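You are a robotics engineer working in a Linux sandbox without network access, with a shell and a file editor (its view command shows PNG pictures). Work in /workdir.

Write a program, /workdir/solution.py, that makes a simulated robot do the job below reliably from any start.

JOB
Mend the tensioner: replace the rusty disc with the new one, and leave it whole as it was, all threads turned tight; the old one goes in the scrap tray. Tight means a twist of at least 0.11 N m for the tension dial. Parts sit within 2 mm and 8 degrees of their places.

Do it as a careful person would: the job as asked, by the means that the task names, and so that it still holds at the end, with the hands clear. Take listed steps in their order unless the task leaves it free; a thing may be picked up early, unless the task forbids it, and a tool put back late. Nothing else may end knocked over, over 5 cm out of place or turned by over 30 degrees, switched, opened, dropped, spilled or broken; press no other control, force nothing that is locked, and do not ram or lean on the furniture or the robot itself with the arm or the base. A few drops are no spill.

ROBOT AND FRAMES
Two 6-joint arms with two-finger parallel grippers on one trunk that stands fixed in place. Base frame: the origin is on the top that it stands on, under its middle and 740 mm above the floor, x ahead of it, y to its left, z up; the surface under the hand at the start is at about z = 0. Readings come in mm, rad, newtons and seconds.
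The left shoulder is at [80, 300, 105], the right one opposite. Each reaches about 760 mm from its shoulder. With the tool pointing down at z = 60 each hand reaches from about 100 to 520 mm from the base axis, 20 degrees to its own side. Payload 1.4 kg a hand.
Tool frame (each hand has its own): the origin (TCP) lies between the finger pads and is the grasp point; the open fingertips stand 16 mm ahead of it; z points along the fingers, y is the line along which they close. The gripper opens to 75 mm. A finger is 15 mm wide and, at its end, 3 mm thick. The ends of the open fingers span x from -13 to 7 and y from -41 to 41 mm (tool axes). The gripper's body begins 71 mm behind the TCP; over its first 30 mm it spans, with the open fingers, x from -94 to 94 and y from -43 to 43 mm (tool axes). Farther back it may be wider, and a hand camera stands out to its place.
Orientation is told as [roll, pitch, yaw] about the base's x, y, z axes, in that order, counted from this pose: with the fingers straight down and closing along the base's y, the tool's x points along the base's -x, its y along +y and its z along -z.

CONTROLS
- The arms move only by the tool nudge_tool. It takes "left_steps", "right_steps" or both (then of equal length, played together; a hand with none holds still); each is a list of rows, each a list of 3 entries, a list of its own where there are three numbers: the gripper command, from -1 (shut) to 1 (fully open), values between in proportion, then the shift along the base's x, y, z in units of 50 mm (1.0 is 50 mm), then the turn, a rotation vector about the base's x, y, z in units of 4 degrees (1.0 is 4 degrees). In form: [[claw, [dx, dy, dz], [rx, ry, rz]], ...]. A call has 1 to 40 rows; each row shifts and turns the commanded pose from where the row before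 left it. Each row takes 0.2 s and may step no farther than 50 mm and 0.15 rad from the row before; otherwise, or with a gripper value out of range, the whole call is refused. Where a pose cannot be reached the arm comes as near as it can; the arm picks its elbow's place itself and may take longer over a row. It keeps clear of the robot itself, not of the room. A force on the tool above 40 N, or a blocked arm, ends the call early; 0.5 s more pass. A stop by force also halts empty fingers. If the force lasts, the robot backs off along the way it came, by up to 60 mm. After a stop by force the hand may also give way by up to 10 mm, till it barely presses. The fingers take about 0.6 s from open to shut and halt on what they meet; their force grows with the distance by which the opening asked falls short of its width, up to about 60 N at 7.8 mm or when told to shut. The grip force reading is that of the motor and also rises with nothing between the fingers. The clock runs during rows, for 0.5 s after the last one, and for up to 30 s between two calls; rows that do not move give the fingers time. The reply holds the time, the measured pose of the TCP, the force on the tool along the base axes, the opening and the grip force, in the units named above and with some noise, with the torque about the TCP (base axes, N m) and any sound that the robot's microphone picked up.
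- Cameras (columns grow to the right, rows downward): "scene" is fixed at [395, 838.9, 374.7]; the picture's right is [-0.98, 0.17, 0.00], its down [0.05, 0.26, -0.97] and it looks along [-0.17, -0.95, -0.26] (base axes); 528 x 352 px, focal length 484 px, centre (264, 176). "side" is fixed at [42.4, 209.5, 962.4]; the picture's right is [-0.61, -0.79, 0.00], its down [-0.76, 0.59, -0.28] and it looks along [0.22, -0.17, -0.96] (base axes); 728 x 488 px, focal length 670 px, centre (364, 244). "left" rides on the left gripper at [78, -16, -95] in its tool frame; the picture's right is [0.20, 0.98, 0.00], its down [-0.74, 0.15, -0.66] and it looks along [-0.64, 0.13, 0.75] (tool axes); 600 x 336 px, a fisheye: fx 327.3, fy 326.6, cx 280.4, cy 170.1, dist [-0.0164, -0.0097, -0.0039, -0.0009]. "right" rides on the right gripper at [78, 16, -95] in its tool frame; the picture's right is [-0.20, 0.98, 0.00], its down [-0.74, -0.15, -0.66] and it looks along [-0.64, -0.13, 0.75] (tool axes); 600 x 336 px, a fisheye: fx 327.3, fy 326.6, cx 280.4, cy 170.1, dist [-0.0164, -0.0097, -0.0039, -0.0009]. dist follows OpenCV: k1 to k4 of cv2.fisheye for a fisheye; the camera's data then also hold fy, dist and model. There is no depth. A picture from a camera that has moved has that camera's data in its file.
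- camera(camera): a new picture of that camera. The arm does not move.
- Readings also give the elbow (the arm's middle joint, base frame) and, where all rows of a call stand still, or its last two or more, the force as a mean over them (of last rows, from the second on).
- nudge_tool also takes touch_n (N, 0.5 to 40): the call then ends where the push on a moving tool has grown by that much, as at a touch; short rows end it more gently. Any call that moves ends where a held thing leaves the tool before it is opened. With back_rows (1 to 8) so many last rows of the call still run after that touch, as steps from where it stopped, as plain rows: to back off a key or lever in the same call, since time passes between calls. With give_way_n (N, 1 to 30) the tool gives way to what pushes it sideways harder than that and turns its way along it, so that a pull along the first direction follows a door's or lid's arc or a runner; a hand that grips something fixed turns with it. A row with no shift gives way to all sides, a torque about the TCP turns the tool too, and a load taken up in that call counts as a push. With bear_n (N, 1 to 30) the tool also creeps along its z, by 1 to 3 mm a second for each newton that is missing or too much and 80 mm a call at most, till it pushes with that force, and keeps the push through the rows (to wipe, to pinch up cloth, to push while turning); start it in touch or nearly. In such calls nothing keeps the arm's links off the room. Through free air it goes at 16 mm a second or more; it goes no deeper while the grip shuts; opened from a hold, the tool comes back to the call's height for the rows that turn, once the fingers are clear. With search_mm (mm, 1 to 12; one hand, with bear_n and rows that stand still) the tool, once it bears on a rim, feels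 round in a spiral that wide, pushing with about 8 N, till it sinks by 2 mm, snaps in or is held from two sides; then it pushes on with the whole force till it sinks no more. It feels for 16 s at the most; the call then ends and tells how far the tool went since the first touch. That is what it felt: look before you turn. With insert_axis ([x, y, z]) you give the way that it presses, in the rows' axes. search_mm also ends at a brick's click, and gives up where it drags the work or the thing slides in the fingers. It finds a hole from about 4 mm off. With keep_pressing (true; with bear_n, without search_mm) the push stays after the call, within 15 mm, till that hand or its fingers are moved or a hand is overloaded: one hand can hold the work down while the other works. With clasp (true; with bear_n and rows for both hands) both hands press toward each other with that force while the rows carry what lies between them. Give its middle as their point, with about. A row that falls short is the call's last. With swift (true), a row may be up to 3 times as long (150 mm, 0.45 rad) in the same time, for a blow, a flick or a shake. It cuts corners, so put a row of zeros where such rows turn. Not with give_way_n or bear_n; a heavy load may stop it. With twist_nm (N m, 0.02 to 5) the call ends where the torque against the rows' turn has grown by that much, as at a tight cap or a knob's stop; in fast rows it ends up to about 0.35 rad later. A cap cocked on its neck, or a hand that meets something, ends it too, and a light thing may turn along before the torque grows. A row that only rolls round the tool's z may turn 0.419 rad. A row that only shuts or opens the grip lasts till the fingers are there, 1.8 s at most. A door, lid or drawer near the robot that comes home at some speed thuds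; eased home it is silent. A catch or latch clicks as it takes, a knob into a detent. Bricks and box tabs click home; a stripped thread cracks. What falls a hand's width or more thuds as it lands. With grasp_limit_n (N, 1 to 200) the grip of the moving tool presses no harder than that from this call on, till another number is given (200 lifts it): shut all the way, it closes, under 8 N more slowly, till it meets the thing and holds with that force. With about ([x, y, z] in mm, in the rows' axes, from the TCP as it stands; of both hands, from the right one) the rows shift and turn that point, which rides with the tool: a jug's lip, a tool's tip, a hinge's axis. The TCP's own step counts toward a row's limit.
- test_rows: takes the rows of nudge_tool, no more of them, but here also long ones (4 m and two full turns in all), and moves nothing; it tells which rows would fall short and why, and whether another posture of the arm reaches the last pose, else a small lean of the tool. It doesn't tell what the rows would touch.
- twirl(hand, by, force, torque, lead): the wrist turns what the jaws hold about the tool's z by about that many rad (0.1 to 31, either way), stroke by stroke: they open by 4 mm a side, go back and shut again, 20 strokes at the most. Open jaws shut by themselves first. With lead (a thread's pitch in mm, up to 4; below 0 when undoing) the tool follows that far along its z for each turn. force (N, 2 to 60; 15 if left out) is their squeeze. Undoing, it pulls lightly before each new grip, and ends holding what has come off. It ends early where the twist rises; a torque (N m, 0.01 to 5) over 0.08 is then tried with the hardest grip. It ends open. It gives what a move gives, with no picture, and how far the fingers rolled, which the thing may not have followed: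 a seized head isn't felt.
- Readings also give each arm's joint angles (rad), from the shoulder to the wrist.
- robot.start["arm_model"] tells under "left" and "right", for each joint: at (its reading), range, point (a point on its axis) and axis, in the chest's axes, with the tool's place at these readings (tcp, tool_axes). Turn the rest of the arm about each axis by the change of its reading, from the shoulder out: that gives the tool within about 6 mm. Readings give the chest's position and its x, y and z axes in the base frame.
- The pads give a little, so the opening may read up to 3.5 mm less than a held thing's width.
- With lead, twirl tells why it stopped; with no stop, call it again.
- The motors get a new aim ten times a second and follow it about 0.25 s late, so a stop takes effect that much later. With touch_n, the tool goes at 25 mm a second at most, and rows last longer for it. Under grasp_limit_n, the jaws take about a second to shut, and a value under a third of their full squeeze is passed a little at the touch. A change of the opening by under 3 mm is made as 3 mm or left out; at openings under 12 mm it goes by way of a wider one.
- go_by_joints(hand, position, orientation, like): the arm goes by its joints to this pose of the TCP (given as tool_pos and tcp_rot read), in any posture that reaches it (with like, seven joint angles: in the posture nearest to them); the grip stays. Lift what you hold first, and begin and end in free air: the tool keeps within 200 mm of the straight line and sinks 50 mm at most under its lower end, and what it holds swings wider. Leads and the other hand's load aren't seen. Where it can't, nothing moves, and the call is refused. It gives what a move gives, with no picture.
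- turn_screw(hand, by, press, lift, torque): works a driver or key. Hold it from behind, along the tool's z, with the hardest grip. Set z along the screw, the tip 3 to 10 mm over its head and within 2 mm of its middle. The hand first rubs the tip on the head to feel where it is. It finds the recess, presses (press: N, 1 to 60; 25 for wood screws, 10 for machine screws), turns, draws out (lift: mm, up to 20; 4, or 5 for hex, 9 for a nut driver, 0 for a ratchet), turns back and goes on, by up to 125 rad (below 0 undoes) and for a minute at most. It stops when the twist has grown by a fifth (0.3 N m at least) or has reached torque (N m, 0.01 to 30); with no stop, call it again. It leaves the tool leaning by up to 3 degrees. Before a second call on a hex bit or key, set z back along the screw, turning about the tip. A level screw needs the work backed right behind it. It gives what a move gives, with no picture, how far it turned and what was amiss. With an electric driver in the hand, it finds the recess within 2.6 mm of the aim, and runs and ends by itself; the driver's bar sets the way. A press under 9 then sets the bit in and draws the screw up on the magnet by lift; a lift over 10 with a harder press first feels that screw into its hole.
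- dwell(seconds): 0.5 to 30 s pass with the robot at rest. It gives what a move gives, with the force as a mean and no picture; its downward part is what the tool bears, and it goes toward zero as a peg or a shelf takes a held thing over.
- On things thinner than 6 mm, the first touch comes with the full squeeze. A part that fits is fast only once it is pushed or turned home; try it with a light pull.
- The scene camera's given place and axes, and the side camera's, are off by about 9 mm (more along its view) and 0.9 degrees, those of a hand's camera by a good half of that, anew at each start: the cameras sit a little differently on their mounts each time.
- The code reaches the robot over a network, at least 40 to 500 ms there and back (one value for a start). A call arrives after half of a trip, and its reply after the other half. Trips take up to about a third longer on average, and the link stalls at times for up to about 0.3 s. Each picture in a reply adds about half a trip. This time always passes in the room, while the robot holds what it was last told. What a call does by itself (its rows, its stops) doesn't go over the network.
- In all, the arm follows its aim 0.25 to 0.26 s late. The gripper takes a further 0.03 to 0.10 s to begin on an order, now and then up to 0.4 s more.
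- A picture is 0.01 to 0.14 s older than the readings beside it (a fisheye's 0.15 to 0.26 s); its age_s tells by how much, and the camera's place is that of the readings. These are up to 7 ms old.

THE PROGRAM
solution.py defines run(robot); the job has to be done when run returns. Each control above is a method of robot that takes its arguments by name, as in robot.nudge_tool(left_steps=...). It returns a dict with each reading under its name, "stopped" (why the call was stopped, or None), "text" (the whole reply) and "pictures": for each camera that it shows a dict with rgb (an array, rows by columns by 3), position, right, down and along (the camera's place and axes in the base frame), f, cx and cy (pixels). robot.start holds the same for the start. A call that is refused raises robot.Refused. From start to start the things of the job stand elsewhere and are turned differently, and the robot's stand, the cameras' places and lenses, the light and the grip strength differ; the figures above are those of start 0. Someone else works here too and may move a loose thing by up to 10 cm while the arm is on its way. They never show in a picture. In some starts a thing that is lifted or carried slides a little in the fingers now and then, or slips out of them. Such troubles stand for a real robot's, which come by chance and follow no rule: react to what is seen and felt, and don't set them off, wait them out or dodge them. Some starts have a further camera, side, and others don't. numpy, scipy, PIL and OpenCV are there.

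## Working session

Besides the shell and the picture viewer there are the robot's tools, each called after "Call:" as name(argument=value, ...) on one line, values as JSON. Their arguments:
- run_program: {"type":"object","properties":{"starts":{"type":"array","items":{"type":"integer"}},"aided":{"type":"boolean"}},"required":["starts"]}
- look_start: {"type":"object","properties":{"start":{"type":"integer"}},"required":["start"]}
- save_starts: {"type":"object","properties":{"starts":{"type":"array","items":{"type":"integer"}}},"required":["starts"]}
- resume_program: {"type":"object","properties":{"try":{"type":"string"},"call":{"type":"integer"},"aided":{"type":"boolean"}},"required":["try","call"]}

Start 0 reads:
time: 0.0
left_tool_pos: [398.0, 296.8, 119.4]
left_tcp_rot: [-0.003, 0.019, -0.002]
left_wrist_force: [0.5, -0.5, 0.2]
left_wrist_torque: [0.01, 0.02, 0.01]
left_grip_width: 74.9
left_grip_force: 0.1
left_joint angles: [0.007, 0.45, 0.0, 1.299, 1.412, 1.566, 0.007]
left_elbow: [195.0, 299.0, 343.1]
right_tool_pos: [305.7, -296.8, 126.0]
right_tcp_rot: [0.005, 0.026, 0.005]
right_wrist_force: [0.0, 0.5, 0.7]
right_wrist_torque: [-0.03, 0.01, 0.02]
right_grip_width: 74.9
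right_grip_force: 0.0
right_joint angles: [0.009, 0.091, 0.0, 1.731, 1.346, 1.566, 0.003]
right_elbow: [103.9, -300.1, 367.8]
chest position: [0.0, 0.1, 105.0]
chest axes: [[1.0, 0.0, 0.0], [0.0, 1.0, 0.0], [0.0, 0.0, 1.0]]
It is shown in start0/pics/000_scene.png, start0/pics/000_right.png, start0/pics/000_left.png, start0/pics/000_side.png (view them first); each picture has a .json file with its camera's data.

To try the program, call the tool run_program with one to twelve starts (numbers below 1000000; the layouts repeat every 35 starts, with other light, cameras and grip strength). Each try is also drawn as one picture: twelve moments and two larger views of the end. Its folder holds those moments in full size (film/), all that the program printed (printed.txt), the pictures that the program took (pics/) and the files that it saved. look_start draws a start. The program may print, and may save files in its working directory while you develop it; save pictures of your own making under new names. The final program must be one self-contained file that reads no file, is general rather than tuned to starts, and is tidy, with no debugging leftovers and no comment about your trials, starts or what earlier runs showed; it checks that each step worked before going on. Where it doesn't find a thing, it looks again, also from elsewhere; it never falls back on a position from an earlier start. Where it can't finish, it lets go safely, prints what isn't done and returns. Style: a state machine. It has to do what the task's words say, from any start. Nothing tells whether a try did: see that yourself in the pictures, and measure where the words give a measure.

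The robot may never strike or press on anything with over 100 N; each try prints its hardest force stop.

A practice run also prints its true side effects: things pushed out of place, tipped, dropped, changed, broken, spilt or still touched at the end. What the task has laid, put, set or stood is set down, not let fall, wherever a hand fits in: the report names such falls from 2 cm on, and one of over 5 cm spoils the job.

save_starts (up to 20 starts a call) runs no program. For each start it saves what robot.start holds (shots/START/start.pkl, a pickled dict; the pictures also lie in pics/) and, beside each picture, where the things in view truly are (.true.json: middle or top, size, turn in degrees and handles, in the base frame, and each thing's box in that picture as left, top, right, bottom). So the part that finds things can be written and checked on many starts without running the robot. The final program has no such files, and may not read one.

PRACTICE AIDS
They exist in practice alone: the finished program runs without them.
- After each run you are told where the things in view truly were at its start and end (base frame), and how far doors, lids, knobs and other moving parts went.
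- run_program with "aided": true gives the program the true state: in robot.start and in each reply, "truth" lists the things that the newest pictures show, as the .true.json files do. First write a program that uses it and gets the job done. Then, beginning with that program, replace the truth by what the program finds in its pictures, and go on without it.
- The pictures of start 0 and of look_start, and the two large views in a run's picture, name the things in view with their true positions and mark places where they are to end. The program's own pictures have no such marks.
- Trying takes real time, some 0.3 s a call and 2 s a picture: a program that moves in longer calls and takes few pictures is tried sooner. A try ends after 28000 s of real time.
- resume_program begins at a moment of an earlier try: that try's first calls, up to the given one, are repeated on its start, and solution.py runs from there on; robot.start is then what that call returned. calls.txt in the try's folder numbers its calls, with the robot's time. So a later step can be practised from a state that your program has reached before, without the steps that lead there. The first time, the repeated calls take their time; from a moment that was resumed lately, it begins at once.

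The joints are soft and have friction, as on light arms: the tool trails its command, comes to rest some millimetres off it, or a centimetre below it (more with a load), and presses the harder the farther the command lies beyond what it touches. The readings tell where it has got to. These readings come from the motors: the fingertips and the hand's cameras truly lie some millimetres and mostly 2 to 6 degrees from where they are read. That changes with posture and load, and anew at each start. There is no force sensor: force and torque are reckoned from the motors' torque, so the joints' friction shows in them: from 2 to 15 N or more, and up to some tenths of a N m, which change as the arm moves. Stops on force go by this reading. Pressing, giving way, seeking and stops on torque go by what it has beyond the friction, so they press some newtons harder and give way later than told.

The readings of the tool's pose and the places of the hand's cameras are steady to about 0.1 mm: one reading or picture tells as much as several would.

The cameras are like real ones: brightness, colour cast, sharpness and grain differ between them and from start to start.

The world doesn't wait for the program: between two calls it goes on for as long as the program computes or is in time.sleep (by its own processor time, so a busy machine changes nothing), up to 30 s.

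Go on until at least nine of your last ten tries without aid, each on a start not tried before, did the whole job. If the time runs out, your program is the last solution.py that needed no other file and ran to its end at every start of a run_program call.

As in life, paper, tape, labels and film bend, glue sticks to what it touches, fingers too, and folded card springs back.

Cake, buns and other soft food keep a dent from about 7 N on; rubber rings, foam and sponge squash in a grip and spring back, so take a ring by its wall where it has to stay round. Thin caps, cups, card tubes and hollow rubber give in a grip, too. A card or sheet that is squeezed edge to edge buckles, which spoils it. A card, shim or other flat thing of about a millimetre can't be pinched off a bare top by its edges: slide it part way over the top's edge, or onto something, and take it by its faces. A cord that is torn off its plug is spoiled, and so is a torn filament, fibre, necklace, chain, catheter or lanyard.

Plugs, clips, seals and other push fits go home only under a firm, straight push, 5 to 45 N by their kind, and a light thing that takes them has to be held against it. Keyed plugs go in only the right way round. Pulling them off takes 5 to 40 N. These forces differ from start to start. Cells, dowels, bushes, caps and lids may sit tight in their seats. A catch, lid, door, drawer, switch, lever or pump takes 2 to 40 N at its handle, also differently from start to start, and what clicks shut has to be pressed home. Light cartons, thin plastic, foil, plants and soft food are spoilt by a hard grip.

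```bash
cd /workdir; ls -laR . | head -50; cat start0/pics/*.json; nproc; free -g; python3 -c "import cv2, scipy, numpy; print(cv2.__version__, scipy.__version__, numpy.__version__)"; pip list 2>/dev/null
```

```text
.:
total 16
drwxr-xr-x  4 agent agent 4096 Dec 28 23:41 .
drwxr-xr-x 22 root  root  4096 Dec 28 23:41 ..
drwxr-xr-x  2 agent agent 4096 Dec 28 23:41 pics
drwxr-xr-x  3 agent agent 4096 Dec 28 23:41 start0

./pics:
total 8
drwxr-xr-x 2 agent agent 4096 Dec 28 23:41 .
drwxr-xr-x 4 agent agent 4096 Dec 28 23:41 ..

./start0:
total 12
drwxr-xr-x 3 agent agent 4096 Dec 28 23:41 .
drwxr-xr-x 4 agent agent 4096 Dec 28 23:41 ..
drwxr-xr-x 2 agent agent 4096 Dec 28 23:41 pics

./start0/pics:
total 1320
drwxr-xr-x 2 agent agent   4096 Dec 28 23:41 .
drwxr-xr-x 3 agent agent   4096 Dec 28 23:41 ..
-rw-r--r-- 1 agent agent    275 Jan  1  1970 000_left.json
-rw-r--r-- 1 agent agent 218785 Jan  1  1970 000_left.png
-rw-r--r-- 1 agent agent    275 Jan  1  1970 000_right.json
-rw-r--r-- 1 agent agent 267794 Jan  1  1970 000_right.png
-rw-r--r-- 1 agent agent    195 Jan  1  1970 000_scene.json
-rw-r--r-- 1 agent agent 302084 Jan  1  1970 000_scene.png
-rw-r--r-- 1 agent agent    195 Jan  1  1970 000_side.json
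-rw-r--r-- 1 agent agent 532193 Jan  1  1970 000_side.png
{"position": [321.4, 280.8, 215.0], "right": [-0.2014, 0.9795, -0.0012], "down": [0.7516, 0.1553, 0.6411], "along": [0.6281, 0.1282, -0.7675], "f": 327.3, "cx": 280.4, "cy": 170.1, "fy": 326.6, "dist": [-0.0164, -0.0097, -0.0039, -0.0009], "model": "fisheye", "age_s": 0.196}{"position": [229.4, -281.6, 223.5], "right": [0.1985, 0.9801, -0.0015], "down": [0.7566, -0.1523, 0.6359], "along": [0.623, -0.1273, -0.7718], "f": 327.3, "cx": 280.4, "cy": 170.1, "fy": 326.6, "dist": [-0.0164, -0.0097, -0.0039, -0.0009], "model": "fisheye", "age_s": 0.21}{"position": [395.0, 838.9, 374.7], "right": [-0.9847, 0.1743, 0.0], "down": [0.0454, 0.2566, -0.9654], "along": [-0.1683, -0.9507, -0.2606], "f": 483.6, "cx": 264.0, "cy": 176.0, "age_s": 0.042}{"position": [42.4, 209.5, 962.4], "right": [-0.6104, -0.7921, 0.0], "down": [-0.7612, 0.5866, -0.2764], "along": [0.2189, -0.1687, -0.9611], "f": 670.4, "cx": 364.0, "cy": 244.0, "age_s": 0.049}2
               total        used        free      shared  buff/cache   available
Mem:               3           0           3           0           0           3
Swap:              0           0           0
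4.12.0 1.16.1 2.3.5
```

View /workdir/start0/pics/000_scene.png

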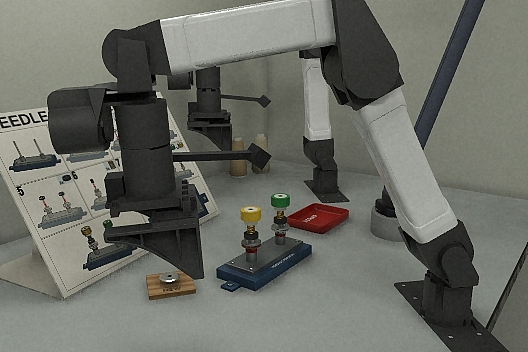

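View /workdir/start0/pics/000_side.png

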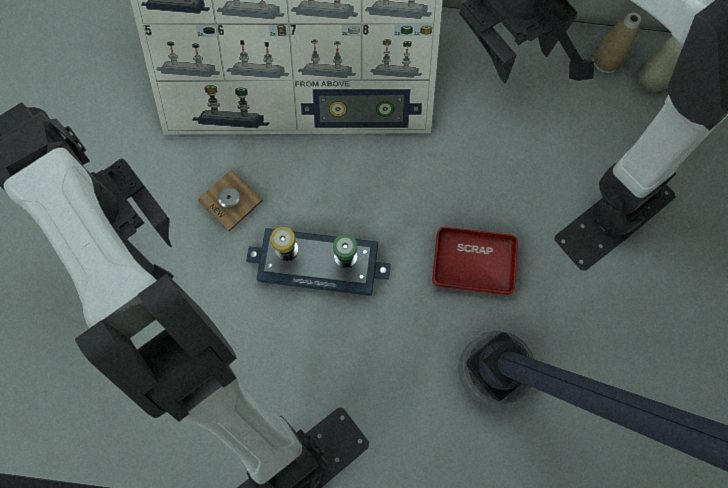

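View /workdir/start0/pics/000_left.png

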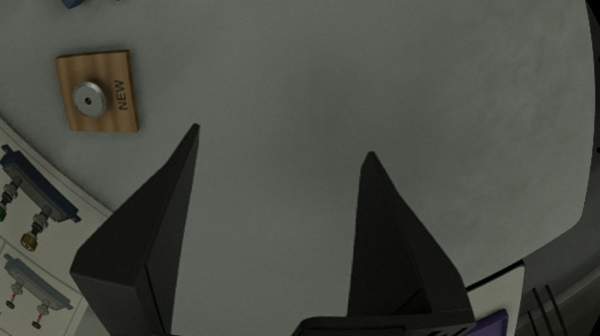

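View /workdir/start0/pics/000_right.png

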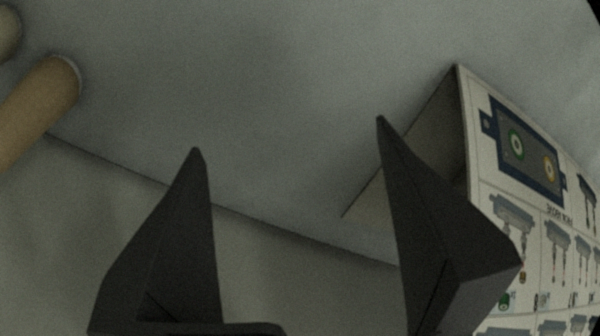

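Call:
look_start(start=0)

```text
time: 0.0
left_tool_pos: [398.0, 296.8, 119.4]
left_tcp_rot: [-0.003, 0.019, -0.002]
left_wrist_force: [0.5, -0.5, 0.2]
left_wrist_torque: [0.01, 0.02, 0.01]
left_grip_width: 74.9
left_grip_force: 0.1
left_joint angles: [0.007, 0.45, 0.0, 1.299, 1.412, 1.566, 0.007]
left_elbow: [195.0, 299.0, 343.1]
right_tool_pos: [305.7, -296.8, 126.0]
right_tcp_rot: [0.005, 0.026, 0.005]
right_wrist_force: [0.0, 0.5, 0.7]
right_wrist_torque: [-0.03, 0.01, 0.02]
right_grip_width: 74.9
right_grip_force: 0.0
right_joint angles: [0.009, 0.091, 0.0, 1.731, 1.346, 1.566, 0.003]
right_elbow: [103.9, -300.1, 367.8]
chest position: [0.0, 0.1, 105.0]
chest axes: [[1.0, 0.0, 0.0], [0.0, 1.0, 0.0], [0.0, 0.0, 1.0]]
pictures: runs/001_start0/pics/000_scene.png, runs/001_start0/pics/000_right.png, runs/001_start0/pics/000_left.png, runs/001_start0/pics/000_side.png
```

Call:
save_starts(starts=[0,1,2,3,4,5,6,7,8,9,10,11,12,13,14,15,16,17,18,19])

```text
shots/0: start.pkl, 
shots/1: start.pkl, 
shots/2: start.pkl, 
shots/3: start.pkl, 
shots/4: start.pkl, 
shots/5: start.pkl, 
shots/6: start.pkl, 
shots/7: start.pkl, pics/000_scene.true.json, pics/000_right.true.json, pics/000_left.true.json, pics/000_side.true.json
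shots/8: start.pkl, 
shots/9: start.pkl, pics/000_scene.true.json, pics/000_right.true.json, pics/000_left.true.json, pics/000_side.true.json
shots/10: start.pkl, 
shots/11: start.pkl, 
shots/12: start.pkl, pics/000_scene.true.json, pics/000_right.true.json, pics/000_left.true.json, pics/000_side.true.json
shots/13: start.pkl, pics/000_scene.true.json, pics/000_right.true.json, pics/000_left.true.json, pics/000_side.true.json
shots/14: start.pkl, 
shots/15: start.pkl, 
shots/16: start.pkl, 
shots/17: start.pkl, 
shots/18: start.pkl, 
shots/19: start.pkl, 
```

```bash
cd /workdir; find shots runs -type f | head -100; cat shots/7/pics/*.true.json; python3 -c "
import pickle
s=pickle.load(open('shots/0/start.pkl','rb'))
for k,v in s.items():
    if k!='pictures': print(k, v)
for k,v in s['pictures'].items(): print(k, {a:b for a,b in v.items() if a!='rgb'})
"
```

```text
shots/3/start.pkl
shots/3/pics/000_scene.png
shots/3/pics/000_left.json
shots/3/pics/000_left.png
shots/3/pics/000_scene.json
shots/3/pics/000_right.png
shots/3/pics/000_side.json
shots/3/pics/000_right.json
shots/3/pics/000_side.png
shots/8/start.pkl
shots/8/pics/000_scene.png
shots/8/pics/000_left.json
shots/8/pics/000_left.png
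shots/8/pics/000_scene.json
shots/8/pics/000_right.png
shots/8/pics/000_side.json
shots/8/pics/000_right.json
shots/8/pics/000_side.png
shots/5/start.pkl
shots/5/pics/000_scene.png
shots/5/pics/000_left.json
shots/5/pics/000_left.png
shots/5/pics/000_scene.json
shots/5/pics/000_right.png
shots/5/pics/000_side.json
shots/5/pics/000_right.json
shots/5/pics/000_side.png
shots/17/start.pkl
shots/17/pics/000_scene.png
shots/17/pics/000_left.json
shots/17/pics/000_left.png
shots/17/pics/000_scene.json
shots/17/pics/000_right.png
shots/17/pics/000_side.json
shots/17/pics/000_right.json
shots/17/pics/000_side.png
shots/9/start.pkl
shots/9/pics/000_scene.png
shots/9/pics/000_left.json
shots/9/pics/000_left.png
shots/9/pics/000_side.true.json
shots/9/pics/000_scene.json
shots/9/pics/000_scene.true.json
shots/9/pics/000_right.true.json
shots/9/pics/000_right.png
shots/9/pics/000_left.true.json
shots/9/pics/000_side.json
shots/9/pics/000_right.json
shots/9/pics/000_side.png
shots/2/start.pkl
shots/2/pics/000_scene.png
shots/2/pics/000_left.json
shots/2/pics/000_left.png
shots/2/pics/000_scene.json
shots/2/pics/000_right.png
shots/2/pics/000_side.json
shots/2/pics/000_right.json
shots/2/pics/000_side.png
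shots/11/start.pkl
shots/11/pics/000_scene.png
shots/11/pics/000_left.json
shots/11/pics/000_left.png
shots/11/pics/000_scene.json
shots/11/pics/000_right.png
shots/11/pics/000_side.json
shots/11/pics/000_right.json
shots/11/pics/000_side.png
shots/13/start.pkl
shots/13/pics/000_scene.png
shots/13/pics/000_left.json
shots/13/pics/000_left.png
shots/13/pics/000_side.true.json
shots/13/pics/000_scene.json
shots/13/pics/000_scene.true.json
shots/13/pics/000_right.true.json
shots/13/pics/000_right.png
shots/13/pics/000_left.true.json
shots/13/pics/000_side.json
shots/13/pics/000_right.json
shots/13/pics/000_side.png
shots/6/start.pkl
shots/6/pics/000_scene.png
shots/6/pics/000_left.json
shots/6/pics/000_left.png
shots/6/pics/000_scene.json
shots/6/pics/000_right.png
shots/6/pics/000_side.json
shots/6/pics/000_right.json
shots/6/pics/000_side.png
shots/14/start.pkl
shots/14/pics/000_scene.png
shots/14/pics/000_left.json
shots/14/pics/000_left.png
shots/14/pics/000_scene.json
shots/14/pics/000_right.png
shots/14/pics/000_side.json
shots/14/pics/000_right.json
shots/14/pics/000_side.png
shots/19/start.pkl
shots/19/pics/000_scene.png
{"time_s": 0.0, "things": [{"name": "felt washer", "centre": [309.0, 132.0, 44.0], "size": [19.0, 19.0, 4.0], "yaw": -135.0, "tilt": 0, "foot_top_z": [42.0, 46.0], "box": [20, -83, 46, -49]}, {"name": "new disc", "centre": [427.0, 123.0, 13.0], "size": [32.0, 32.0, 10.0], "yaw": -170.0, "tilt": 180, "foot_top_z": [8.0, 18.0], "box": [23, 61, 63, 109]}, {"name": "disc", "centre": [309.0, 132.0, 61.0], "size": [32.0, 32.0, 10.0], "yaw": -135.0, "tilt": 0, "foot_top_z": [56.0, 66.0], "box": [-28, -112, 58, -14]}, {"name": "release collar", "centre": [309.0, 132.0, 70.0], "size": [24.0, 24.0, 8.0], "yaw": -135.0, "tilt": 0, "foot_top_z": [66.0, 74.0], "box":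 [-36, -106, 42, -16]}, {"name": "tension spring", "centre": [309.0, 132.0, 82.0], "size": [13.0, 13.0, 16.0], "yaw": -135.0, "tilt": 0, "foot_top_z": [74.0, 90.0], "box": [-28, -86, 16, -32]}, {"name": "spring collar", "centre": [309.0, 132.0, 94.0], "size": [22.0, 22.0, 8.0], "yaw": -135.0, "tilt": 0, "foot_top_z": [90.0, 98.0], "box": [-28, -68, -5, -33]}, {"name": "felt washer", "centre": [250.0, 73.0, 44.0], "size": [19.0, 19.0, 4.0], "yaw": -135.0, "tilt": 0, "foot_top_z": [42.0, 46.0]}, {"name": "disc", "centre": [250.0, 73.0, 51.0], "size": [32.0, 32.0, 10.0], "yaw": -135.0, "tilt": 180, "foot_top_z": [46.0, 56.0]}, {"name": "disc", "centre": [250.0, 73.0, 61.0], "size": [32.0, 32.0, 10.0], "yaw": -135.0, "tilt": 0, "foot_top_z": [56.0, 66.0]}, {"name": "release collar", "centre": [250.0, 73.0, 70.0], "size": [24.0, 24.0, 8.0], "yaw": -135.0, "tilt": 0, "foot_top_z": [66.0, 74.0]}, {"name": "tension spring", "centre": [250.0, 73.0, 82.0], "size": [13.0, 13.0, 16.0], "yaw": -135.0, "tilt": 0, "foot_top_z": [74.0, 90.0]}, {"name": "spring collar", "centre": [250.0, 73.0, 94.0], "size": [22.0, 22.0, 8.0], "yaw": -135.0, "tilt": 0, "foot_top_z": [90.0, 98.0]}, {"name": "tension dial", "centre": [309.0, 132.0, 106.0], "size": [32.0, 32.0, 16.0], "yaw": -135.0, "tilt": 0, "foot_top_z": [98.0, 114.0], "box": [-31, -53, -16, -27]}, {"name": "tension dial", "centre": [250.0, 73.0, 106.0], "size": [32.0, 32.0, 16.0], "yaw": -135.0, "tilt": 0, "foot_top_z": [98.0, 114.0]}, {"name": "rusty disc", "centre": [309.0, 132.0, 51.0], "size": [32.0, 32.0, 10.0], "yaw": -135.0, "tilt": 180, "foot_top_z": [46.0, 56.0], "box": [-12, -108, 59, -24]}, {"name": "scrap tray", "top": [138.0, -81.0, 4.0], "size": [110.0, 80.0], "yaw": -135.0}]}{"time_s": 0.0, "things": [{"name": "felt washer",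 "centre": [309.0, 132.0, 44.0], "size": [19.0, 19.0, 4.0], "yaw": -135.0, "tilt": 0, "foot_top_z": [42.0, 46.0]}, {"name": "new disc", "centre": [427.0, 123.0, 13.0], "size": [32.0, 32.0, 10.0], "yaw": -170.0, "tilt": 180, "foot_top_z": [8.0, 18.0], "box": [609, 118, 624, 144]}, {"name": "disc", "centre": [309.0, 132.0, 61.0], "size": [32.0, 32.0, 10.0], "yaw": -135.0, "tilt": 0, "foot_top_z": [56.0, 66.0]}, {"name": "release collar", "centre": [309.0, 132.0, 70.0], "size": [24.0, 24.0, 8.0], "yaw": -135.0, "tilt": 0, "foot_top_z": [66.0, 74.0]}, {"name": "tension spring", "centre": [309.0, 132.0, 82.0], "size": [13.0, 13.0, 16.0], "yaw": -135.0, "tilt": 0, "foot_top_z": [74.0, 90.0]}, {"name": "spring collar", "centre": [309.0, 132.0, 94.0], "size": [22.0, 22.0, 8.0], "yaw": -135.0, "tilt": 0, "foot_top_z": [90.0, 98.0]}, {"name": "felt washer", "centre": [250.0, 73.0, 44.0], "size": [19.0, 19.0, 4.0], "yaw": -135.0, "tilt": 0, "foot_top_z": [42.0, 46.0]}, {"name": "disc", "centre": [250.0, 73.0, 51.0], "size": [32.0, 32.0, 10.0], "yaw": -135.0, "tilt": 180, "foot_top_z": [46.0, 56.0]}, {"name": "disc", "centre": [250.0, 73.0, 61.0], "size": [32.0, 32.0, 10.0], "yaw": -135.0, "tilt": 0, "foot_top_z": [56.0, 66.0]}, {"name": "release collar", "centre": [250.0, 73.0, 70.0], "size": [24.0, 24.0, 8.0], "yaw": -135.0, "tilt": 0, "foot_top_z": [66.0, 74.0]}, {"name": "tension spring", "centre": [250.0, 73.0, 82.0], "size": [13.0, 13.0, 16.0], "yaw": -135.0, "tilt": 0, "foot_top_z": [74.0, 90.0]}, {"name": "spring collar", "centre": [250.0, 73.0, 94.0], "size": [22.0, 22.0, 8.0], "yaw": -135.0, "tilt": 0, "foot_top_z": [90.0, 98.0]}, {"name": "tension dial", "centre": [309.0, 132.0, 106.0], "size": [32.0, 32.0, 16.0], "yaw": -135.0, "tilt": 0, "foot_top_z": [98.0, 114.0]}, {"name":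 "tension dial", "centre": [250.0, 73.0, 106.0], "size": [32.0, 32.0, 16.0], "yaw": -135.0, "tilt": 0, "foot_top_z": [98.0, 114.0]}, {"name": "rusty disc", "centre": [309.0, 132.0, 51.0], "size": [32.0, 32.0, 10.0], "yaw": -135.0, "tilt": 180, "foot_top_z": [46.0, 56.0]}, {"name": "scrap tray", "top": [138.0, -81.0, 4.0], "size": [110.0, 80.0], "yaw": -135.0}]}{"time_s": 0.0, "things": [{"name": "felt washer", "centre": [309.0, 132.0, 44.0], "size": [19.0, 19.0, 4.0], "yaw": -135.0, "tilt": 0, "foot_top_z": [42.0, 46.0], "box": [263, 288, 276, 293]}, {"name": "new disc", "centre": [427.0, 123.0, 13.0], "size": [32.0, 32.0, 10.0], "yaw": -170.0, "tilt": 180, "foot_top_z": [8.0, 18.0]}, {"name": "disc", "centre": [309.0, 132.0, 61.0], "size": [32.0, 32.0, 10.0], "yaw": -135.0, "tilt": 0, "foot_top_z": [56.0, 66.0], "box": [259, 277, 280, 286]}, {"name": "release collar", "centre": [309.0, 132.0, 70.0], "size": [24.0, 24.0, 8.0], "yaw": -135.0, "tilt": 0, "foot_top_z": [66.0, 74.0], "box": [262, 268, 278, 279]}, {"name": "tension spring", "centre": [309.0, 132.0, 82.0], "size": [13.0, 13.0, 16.0], "yaw": -135.0, "tilt": 0, "foot_top_z": [74.0, 90.0], "box": [265, 264, 274, 273]}, {"name": "spring collar", "centre": [309.0, 132.0, 94.0], "size": [22.0, 22.0, 8.0], "yaw": -135.0, "tilt": 0, "foot_top_z": [90.0, 98.0], "box": [263, 260, 277, 265]}, {"name": "felt washer", "centre": [250.0, 73.0, 44.0], "size": [19.0, 19.0, 4.0], "yaw": -135.0, "tilt": 0, "foot_top_z": [42.0, 46.0], "box": [288, 266, 299, 271]}, {"name": "disc", "centre": [250.0, 73.0, 51.0], "size": [32.0, 32.0, 10.0], "yaw": -135.0, "tilt": 180, "foot_top_z": [46.0, 56.0], "box": [284, 261, 303, 268]}, {"name": "disc", "centre": [250.0, 73.0, 61.0], "size": [32.0, 32.0, 10.0], "yaw": -135.0, "tilt": 0, "foot_top_z":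 [56.0, 66.0], "box": [284, 256, 303, 264]}, {"name": "release collar", "centre": [250.0, 73.0, 70.0], "size": [24.0, 24.0, 8.0], "yaw": -135.0, "tilt": 0, "foot_top_z": [66.0, 74.0], "box": [287, 249, 301, 258]}, {"name": "tension spring", "centre": [250.0, 73.0, 82.0], "size": [13.0, 13.0, 16.0], "yaw": -135.0, "tilt": 0, "foot_top_z": [74.0, 90.0], "box": [290, 244, 298, 252]}, {"name": "spring collar", "centre": [250.0, 73.0, 94.0], "size": [22.0, 22.0, 8.0], "yaw": -135.0, "tilt": 0, "foot_top_z": [90.0, 98.0], "box": [287, 241, 301, 245]}, {"name": "tension dial", "centre": [309.0, 132.0, 106.0], "size": [32.0, 32.0, 16.0], "yaw": -135.0, "tilt": 0, "foot_top_z": [98.0, 114.0], "box": [259, 243, 281, 261]}, {"name": "tension dial", "centre": [250.0, 73.0, 106.0], "size": [32.0, 32.0, 16.0], "yaw": -135.0, "tilt": 0, "foot_top_z": [98.0, 114.0], "box": [284, 225, 304, 241]}, {"name": "rusty disc", "centre": [309.0, 132.0, 51.0], "size": [32.0, 32.0, 10.0], "yaw": -135.0, "tilt": 180, "foot_top_z": [46.0, 56.0], "box": [259, 282, 280, 290]}, {"name": "scrap tray", "top": [138.0, -81.0, 4.0], "size": [110.0, 80.0], "yaw": -135.0}]}{"time_s": 0.0, "things": [{"name": "felt washer", "centre": [309.0, 132.0, 44.0], "size": [19.0, 19.0, 4.0], "yaw": -135.0, "tilt": 0, "foot_top_z": [42.0, 46.0]}, {"name": "new disc", "centre": [427.0, 123.0, 13.0], "size": [32.0, 32.0, 10.0], "yaw": -170.0, "tilt": 180, "foot_top_z": [8.0, 18.0], "box": [362, 337, 381, 352]}, {"name": "disc", "centre": [309.0, 132.0, 61.0], "size": [32.0, 32.0, 10.0], "yaw": -135.0, "tilt": 0, "foot_top_z": [56.0, 66.0], "box": [402, 285, 420, 296]}, {"name": "release collar", "centre": [309.0, 132.0, 70.0], "size": [24.0, 24.0, 8.0], "yaw": -135.0, "tilt": 0, "foot_top_z": [66.0, 74.0], "box": [404, 279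, 418, 290]}, {"name": "tension spring", "centre": [309.0, 132.0, 82.0], "size": [13.0, 13.0, 16.0], "yaw": -135.0, "tilt": 0, "foot_top_z": [74.0, 90.0], "box": [407, 279, 415, 285]}, {"name": "spring collar", "centre": [309.0, 132.0, 94.0], "size": [22.0, 22.0, 8.0], "yaw": -135.0, "tilt": 0, "foot_top_z": [90.0, 98.0]}, {"name": "felt washer", "centre": [250.0, 73.0, 44.0], "size": [19.0, 19.0, 4.0], "yaw": -135.0, "tilt": 0, "foot_top_z": [42.0, 46.0]}, {"name": "disc", "centre": [250.0, 73.0, 51.0], "size": [32.0, 32.0, 10.0], "yaw": -135.0, "tilt": 180, "foot_top_z": [46.0, 56.0]}, {"name": "disc", "centre": [250.0, 73.0, 61.0], "size": [32.0, 32.0, 10.0], "yaw": -135.0, "tilt": 0, "foot_top_z": [56.0, 66.0], "box": [390, 257, 407, 266]}, {"name": "release collar", "centre": [250.0, 73.0, 70.0], "size": [24.0, 24.0, 8.0], "yaw": -135.0, "tilt": 0, "foot_top_z": [66.0, 74.0], "box": [392, 251, 405, 261]}, {"name": "tension spring", "centre": [250.0, 73.0, 82.0], "size": [13.0, 13.0, 16.0], "yaw": -135.0, "tilt": 0, "foot_top_z": [74.0, 90.0]}, {"name": "spring collar", "centre": [250.0, 73.0, 94.0], "size": [22.0, 22.0, 8.0], "yaw": -135.0, "tilt": 0, "foot_top_z": [90.0, 98.0]}, {"name": "tension dial", "centre": [309.0, 132.0, 106.0], "size": [32.0, 32.0, 16.0], "yaw": -135.0, "tilt": 0, "foot_top_z": [98.0, 114.0], "box": [402, 259, 421, 278]}, {"name": "tension dial", "centre": [250.0, 73.0, 106.0], "size": [32.0, 32.0, 16.0], "yaw": -135.0, "tilt": 0, "foot_top_z": [98.0, 114.0], "box": [390, 232, 408, 249]}, {"name": "rusty disc", "centre": [309.0, 132.0, 51.0], "size": [32.0, 32.0, 10.0], "yaw": -135.0, "tilt": 180, "foot_top_z": [46.0, 56.0], "box": [402, 291, 420, 297]}, {"name": "scrap tray", "top": [138.0, -81.0, 4.0], "size": [110.0, 80.0], "yaw": -135.0}]}stopped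 None
text time: 0.0
left_tool_pos: [398.0, 296.8, 119.4]
left_tcp_rot: [-0.003, 0.019, -0.002]
left_wrist_force: [0.5, -0.5, 0.2]
left_wrist_torque: [0.01, 0.02, 0.01]
left_grip_width: 74.9
left_grip_force: 0.1
left_joint angles: [0.007, 0.45, 0.0, 1.299, 1.412, 1.566, 0.007]
left_elbow: [195.0, 299.0, 343.1]
right_tool_pos: [305.7, -296.8, 126.0]
right_tcp_rot: [0.005, 0.026, 0.005]
right_wrist_force: [0.0, 0.5, 0.7]
right_wrist_torque: [-0.03, 0.01, 0.02]
right_grip_width: 74.9
right_grip_force: 0.0
right_joint angles: [0.009, 0.091, 0.0, 1.731, 1.346, 1.566, 0.003]
right_elbow: [103.9, -300.1, 367.8]
chest position: [0.0, 0.1, 105.0]
chest axes: [[1.0, 0.0, 0.0], [0.0, 1.0, 0.0], [0.0, 0.0, 1.0]]
time 0.0
left_tool_pos [398.0, 296.8, 119.4]
left_tcp_rot [-0.003, 0.019, -0.002]
left_wrist_force [0.5, -0.5, 0.2]
left_wrist_torque [0.01, 0.02, 0.01]
left_grip_width 74.9
left_grip_force 0.1
left_joint angles [0.007, 0.45, 0.0, 1.299, 1.412, 1.566, 0.007]
left_elbow [195.0, 299.0, 343.1]
right_tool_pos [305.7, -296.8, 126.0]
right_tcp_rot [0.005, 0.026, 0.005]
right_wrist_force [0.0, 0.5, 0.7]
right_wrist_torque [-0.03, 0.01, 0.02]
right_grip_width 74.9
right_grip_force 0.0
right_joint angles [0.009, 0.091, 0.0, 1.731, 1.346, 1.566, 0.003]
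right_elbow [103.9, -300.1, 367.8]
chest position [0.0, 0.1, 105.0]
chest axes [[1.0, 0.0, 0.0], [0.0, 1.0, 0.0], [0.0, 0.0, 1.0]]
arm_model {'left': {'at': [0.00733, 0.44995, 0.00017, 1.29835, 1.41249, 1.56626, 0.00628], 'range': [[-2.58309, 3.01942], [-1.53589, 2.05949], [0.0, 0.0], [0.03491, 3.05433], [-1.53589, 1.53589], [0.03491, 3.10669], [-2.05949, 2.05949]], 'point': [[60.0, 300.0, -40.9], [80.0, 299.8, 0.0], [80.0, 299.8, 0.0], [194.8, 299.0, 237.8], [446.5, 297.2, 253.6], [484.6, 296.9, 178.8], [444.4, 297.0, 144.3]], 'axis': [[0.0, 0.0, -1.0], [0.0073, 1.0, 0.0], [0.0, 0.0, 0.0], [0.0073, 1.0, 0.0], [0.0073, 1.0, 0.0], [0.9998, -0.0073, -0.0191], [0.0192, 0.0043, 0.9998]], 'slides': [False, False, False, False, False, False, False], 'tcp': [397.9, 296.5, 14.2], 'tool_axes': [[-0.9998, 0.0011, 0.0192], [0.001, 1.0, -0.0043], [-0.0192, -0.0043, -0.9998]]}, 'right': {'at': [0.0082, 0.09023, 0.0, 1.73172, 1.346, 1.56539, 0.00332], 'range': [[-2.58309, 3.01942], [-1.53589, 2.05949], [0.0, 0.0], [0.03491, 3.05433], [-1.53589, 1.53589], [0.03491, 3.10669], [-2.05949, 2.05949]], 'point': [[60.0, -300.0, -40.9], [80.0, -299.8, 0.0], [80.0, -299.8, 0.0], [103.8, -299.6, 263.0], [356.0, -297.6, 260.2], [393.5, -297.3, 185.2], [353.1, -297.4, 150.9]], 'axis': [[0.0, 0.0, 1.0], [-0.0081, 1.0, 0.0], [0.0, 0.0, 0.0], [-0.0081, 1.0, 0.0], [-0.0081, 1.0, 0.0], [-0.9996, -0.0081, 0.0264], [-0.0264, 0.0051, -0.9996]], 'slides': [False, False, False, False, False, False, False], 'tcp': [305.7, -297.0, 21.1], 'tool_axes': [[-0.9996, -0.0048, 0.0264], [-0.0046, 1.0, 0.0053], [-0.0264, 0.0051, -0.9996]]}}
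scene {'position': array([395. , 838.9, 374.7]), 'right': array([-0.9847,  0.1743,  0.    ]), 'down': array([ 0.0454,  0.2566, -0.9654]), 'along': array([-0.1683, -0.9507, -0.2606]), 'f': 483.6, 'cx': 264.0, 'cy': 176.0, 'age_s': 0.042}
right {'position': array([ 229.4, -281.6,  223.5]), 'right': array([ 0.1985,  0.9801, -0.0015]), 'down': array([ 0.7566, -0.1523,  0.6359]), 'along': array([ 0.623 , -0.1273, -0.7718]), 'f': 327.3, 'cx': 280.4, 'cy': 170.1, 'fy': 326.6, 'dist': array([-0.0164, -0.0097, -0.0039, -0.0009]), 'model': 'fisheye', 'age_s': 0.21}
left {'position': array([321.4, 280.8, 215. ]), 'right': array([-0.2014,  0.9795, -0.0012]), 'down': array([0.7516, 0.1553, 0.6411]), 'along': array([ 0.6281,  0.1282, -0.7675]), 'f': 327.3, 'cx': 280.4, 'cy': 170.1, 'fy': 326.6, 'dist': array([-0.0164, -0.0097, -0.0039, -0.0009]), 'model': 'fisheye', 'age_s': 0.196}
side {'position': array([ 42.4, 209.5, 962.4]), 'right': array([-0.6104, -0.7921,  0.    ]), 'down': array([-0.7612,  0.5866, -0.2764]), 'along': array([ 0.2189, -0.1687, -0.9611]), 'f': 670.4, 'cx': 364.0, 'cy': 244.0, 'age_s': 0.049}
```

View /workdir/runs/001_start0/pics/000_scene.png

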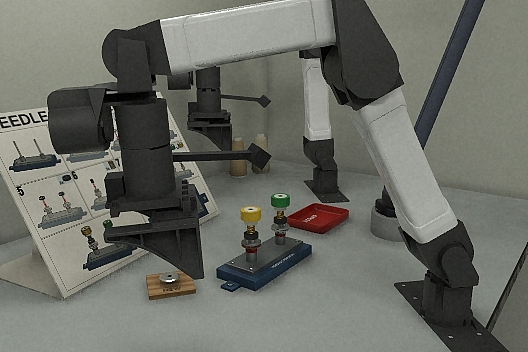

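Call:
save_starts(starts=[20,21,22,23,24,25,26,27,28,29,30,31,32,33,34])

```text
shots/20: start.pkl, 
shots/21: start.pkl, pics/000_scene.true.json, pics/000_right.true.json, pics/000_left.true.json, pics/000_side.true.json
shots/22: start.pkl, pics/000_scene.true.json, pics/000_right.true.json, pics/000_left.true.json, pics/000_side.true.json
shots/23: start.pkl, pics/000_scene.true.json, pics/000_right.true.json, pics/000_left.true.json, pics/000_side.true.json
shots/24: start.pkl, pics/000_scene.true.json, pics/000_right.true.json, pics/000_left.true.json, pics/000_side.true.json
shots/25: start.pkl, pics/000_scene.true.json, pics/000_right.true.json, pics/000_left.true.json, pics/000_side.true.json
shots/26: start.pkl, pics/000_scene.true.json, pics/000_right.true.json, pics/000_left.true.json, pics/000_side.true.json
shots/27: start.pkl, 
shots/28: start.pkl, 
shots/29: start.pkl, 
shots/30: start.pkl, 
shots/31: start.pkl, 
shots/32: start.pkl, pics/000_scene.true.json, pics/000_right.true.json, pics/000_left.true.json, pics/000_side.true.json
shots/33: start.pkl, 
shots/34: start.pkl, pics/000_scene.true.json, pics/000_right.true.json, pics/000_left.true.json, pics/000_side.true.json
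```

```bash
cd /workdir; mkdir -p tools tmp; cat > tools/overview.py <<'E'
import pickle, glob, json, os, numpy as np, cv2
ims=[]
for i in range(35):
    p=f'shots/{i}/start.pkl'
    if not os.path.exists(p): continue
    s=pickle.load(open(p,'rb'))
    t=''
    f=f'shots/{i}/pics/000_scene.true.json'
    if os.path.exists(f):
        T=json.load(open(f))['things']
        t=[(x['name'][:6],[int(v) for v in x.get('centre',x.get('top'))],int(x['yaw'])) for x in T if x['name'] in('new disc','rusty disc','tension dial','scrap tray')]
    print(i,'side' in s['pictures'],np.round(s['pictures']['scene']['position']).astype(int), s['pictures']['scene']['rgb'].shape[:2], np.round(s['pictures']['side']['position']).astype(int) if 'side' in s['pictures'] else '',np.round(s['left_tool_pos']).astype(int),np.round(s['right_tool_pos']).astype(int),t)
    im=cv2.resize(s['pictures']['scene']['rgb'][...,::-1],(396,264),interpolation=cv2.INTER_AREA)
    cv2.putText(im,str(i),(5,20),0,0.7,(0,255,255),2)
    ims.append(im)
while len(ims)%20: ims.append(np.zeros_like(ims[0]))
for k in range(len(ims)//20):
    cv2.imwrite(f'tmp/ov{k}.png',np.vstack([np.hstack(ims[k*20+r*5:k*20+r*5+5]) for r in range(4)]))
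E
python3 tools/overview.py
```

```text
0 True [395 839 375] (352, 528) [ 42 210 962] [398 297 119] [ 306 -297  126] 
1 True [ -90 1052  494] (352, 528) [ 576 -402  799] [397 297 120] [ 398 -297  127] 
2 True [996 408 424] (352, 528) [ 323 1030  869] [397 297 119] [ 306 -298  126] 
3 True [-472  186  350] (352, 528) [-157 -206  790] [397 297 113] [ 388 -221  120] 
4 True [-160  500  633] (352, 528) [ -72  -60 1284] [398 297 114] [ 398 -297  120] 
5 True [-457  103  480] (352, 528) [868 279 690] [398 297 113] [ 389 -221  120] 
6 True [ 231 -936  395] (352, 528) [-231  106  812] [306 297 120] [ 398 -297  119] 
7 True [504 801 421] (352, 528) [1112  540  842] [399 297 110] [ 307 -298  125] [('new di', [427, 123, 13], -170), ('tensio', [309, 132, 106], -135), ('tensio', [250, 73, 106], -135), ('rusty ', [309, 132, 51], -135), ('scrap ', [138, -81, 4], -135)]
8 True [-78  13 628] (352, 528) [-327  458  713] [305 297 128] [ 397 -297  121] 
9 True [ 380 1157  499] (352, 528) [806 419 674] [398 297 127] [ 309 -297  181] [('new di', [269, 223, 13], -137), ('tensio', [309, 132, 106], -135), ('tensio', [250, 73, 106], -135), ('rusty ', [309, 132, 51], -135), ('scrap ', [138, -81, 4], -135)]
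10 True [989 340 492] (352, 528) [-338   -9  728] [398 297 116] [ 306 -299  124] 
11 True [-356   37  517] (352, 528) [-294  336 1034] [388 220 124] [ 399 -297  128] 
12 True [-431  420  419] (352, 528) [ -96 -235 1287] [388 220 126] [ 398 -297  120] [('new di', [258, 353, 13], -91), ('tensio', [275, 162, 106], -90), ('tensio', [275, 78, 106], -90), ('rusty ', [275, 162, 51], -90), ('scrap ', [305, -110, 4], -90)]
13 True [-383  203  647] (352, 528) [855 445 647] [397 297 117] [ 306 -297  123] [('new di', [355, 283, 13], -143), ('tensio', [309, 132, 106], -135), ('tensio', [250, 73, 106], -135), ('rusty ', [309, 132, 51], -135), ('scrap ', [138, -81, 4], -135)]
14 True [-10 731 405] (352, 528) [386 985 770] [397 297 133] [ 398 -297  121] 
15 True [-58 829 325] (352, 528) [580 829 325] [397 297 126] [ 398 -297  121] 
16 True [328 863 385] (352, 528) [ 53 224 972] [397 297 119] [ 306 -297  125] 
17 True [143 900 403] (352, 528) [ -92  -47 1010] [307 298 108] [ 398 -296  118] 
18 True [-107   29  607] (352, 528) [214 797 485] [397 297 107] [ 387 -221  122] 
19 True [130 857 372] (352, 528) [-316  466  722] [395 297 137] [ 398 -297  121] 
20 True [433 742 620] (352, 528) [ -34 -138 1020] [396 297 119] [ 397 -296  124] 
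21 True [-404   40  405] (352, 528) [ 10 467 608] [388 220 130] [ 399 -296  120] [('new di', [191, 21, 13], -72), ('tensio', [292, -115, 106], -45), ('tensio', [351, -175, 106], -45), ('rusty ', [292, -115, 51], -45), ('scrap ', [506, -286, 4], -45), ('scrap ', [506, -286, 10], -45)]
22 True [-22 783 344] (352, 528) [-203 -312  779] [397 297 128] [ 399 -297  119] [('new di', [303, 336, 13], -55), ('tensio', [275, 212, 106], -90), ('tensio', [275, 128, 106], -90), ('rusty ', [275, 212, 51], -90), ('scrap ', [305, -60, 4], -90)]
23 True [958 459 383] (352, 528) [-260   99  760] [399 297 112] [ 389 -220  128] [('new di', [427, 261, 13], -170), ('tensio', [309, 132, 106], -135), ('tensio', [250, 73, 106], -135), ('rusty ', [309, 132, 51], -135), ('scrap ', [138, -81, 4], -135)]
24 True [-85   8 619] (352, 528) [217 756 500] [398 296 116] [ 398 -297  120] [('new di', [251, 302, 13], -125), ('tensio', [275, 162, 106], -90), ('tensio', [275, 78, 106], -90), ('rusty ', [275, 162, 51], -90), ('scrap ', [305, -110, 4], -90), ('scrap ', [305, -110, 10], -90)]
25 True [171 799 432] (352, 528) [-198 -394  757] [397 296 114] [ 398 -297  120] [('new di', [290, 315, 13], -117), ('tensio', [275, 162, 106], -90), ('tensio', [275, 78, 106], -90), ('rusty ', [275, 162, 51], -90), ('scrap ', [305, -110, 4], -90)]
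26 True [952 475 343] (352, 528) [-324   61  699] [400 297 120] [ 388 -221  123] [('new di', [310, 316, 13], -118), ('tensio', [309, 132, 106], -135), ('tensio', [250, 73, 106], -135), ('rusty ', [309, 132, 51], -135), ('scrap ', [138, -81, 4], -135)]
27 True [-428   59  603] (352, 528) [922 331 603] [395 297 120] [ 305 -299  126] 
28 True [317 855 356] (352, 528) [-207 -118  826] [396 297 118] [ 306 -297  126] 
29 True [-338  126  684] (352, 528) [876 241 683] [397 297 114] [ 388 -221  121] 
30 True [423 819 430] (352, 528) [888 269 685] [398 296 123] [ 306 -297  127] 
31 True [ -85 1089  490] (352, 528) [421 929 916] [397 297 113] [ 398 -297  120] 
32 True [434 746 505] (352, 528) [ -29  361 1234] [399 297 114] [ 388 -220  121] [('new di', [401, 237, 13], -140), ('tensio', [309, 132, 106], -135), ('tensio', [250, 73, 106], -135), ('rusty ', [309, 132, 51], -135), ('scrap ', [138, -81, 4], -135)]
33 True [-449  218  404] (352, 528) [-490  108 1023] [398 297 104] [ 388 -221  122] 
34 True [-109  752  497] (352, 528) [513 801 497] [399 297 145] [ 397 -297  121] [('new di', [157, 263, 13], -89), ('tensio', [275, 212, 106], -90), ('tensio', [275, 128, 106], -90), ('rusty ', [275, 212, 51], -90), ('scrap ', [305, -60, 4], -90)]
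```

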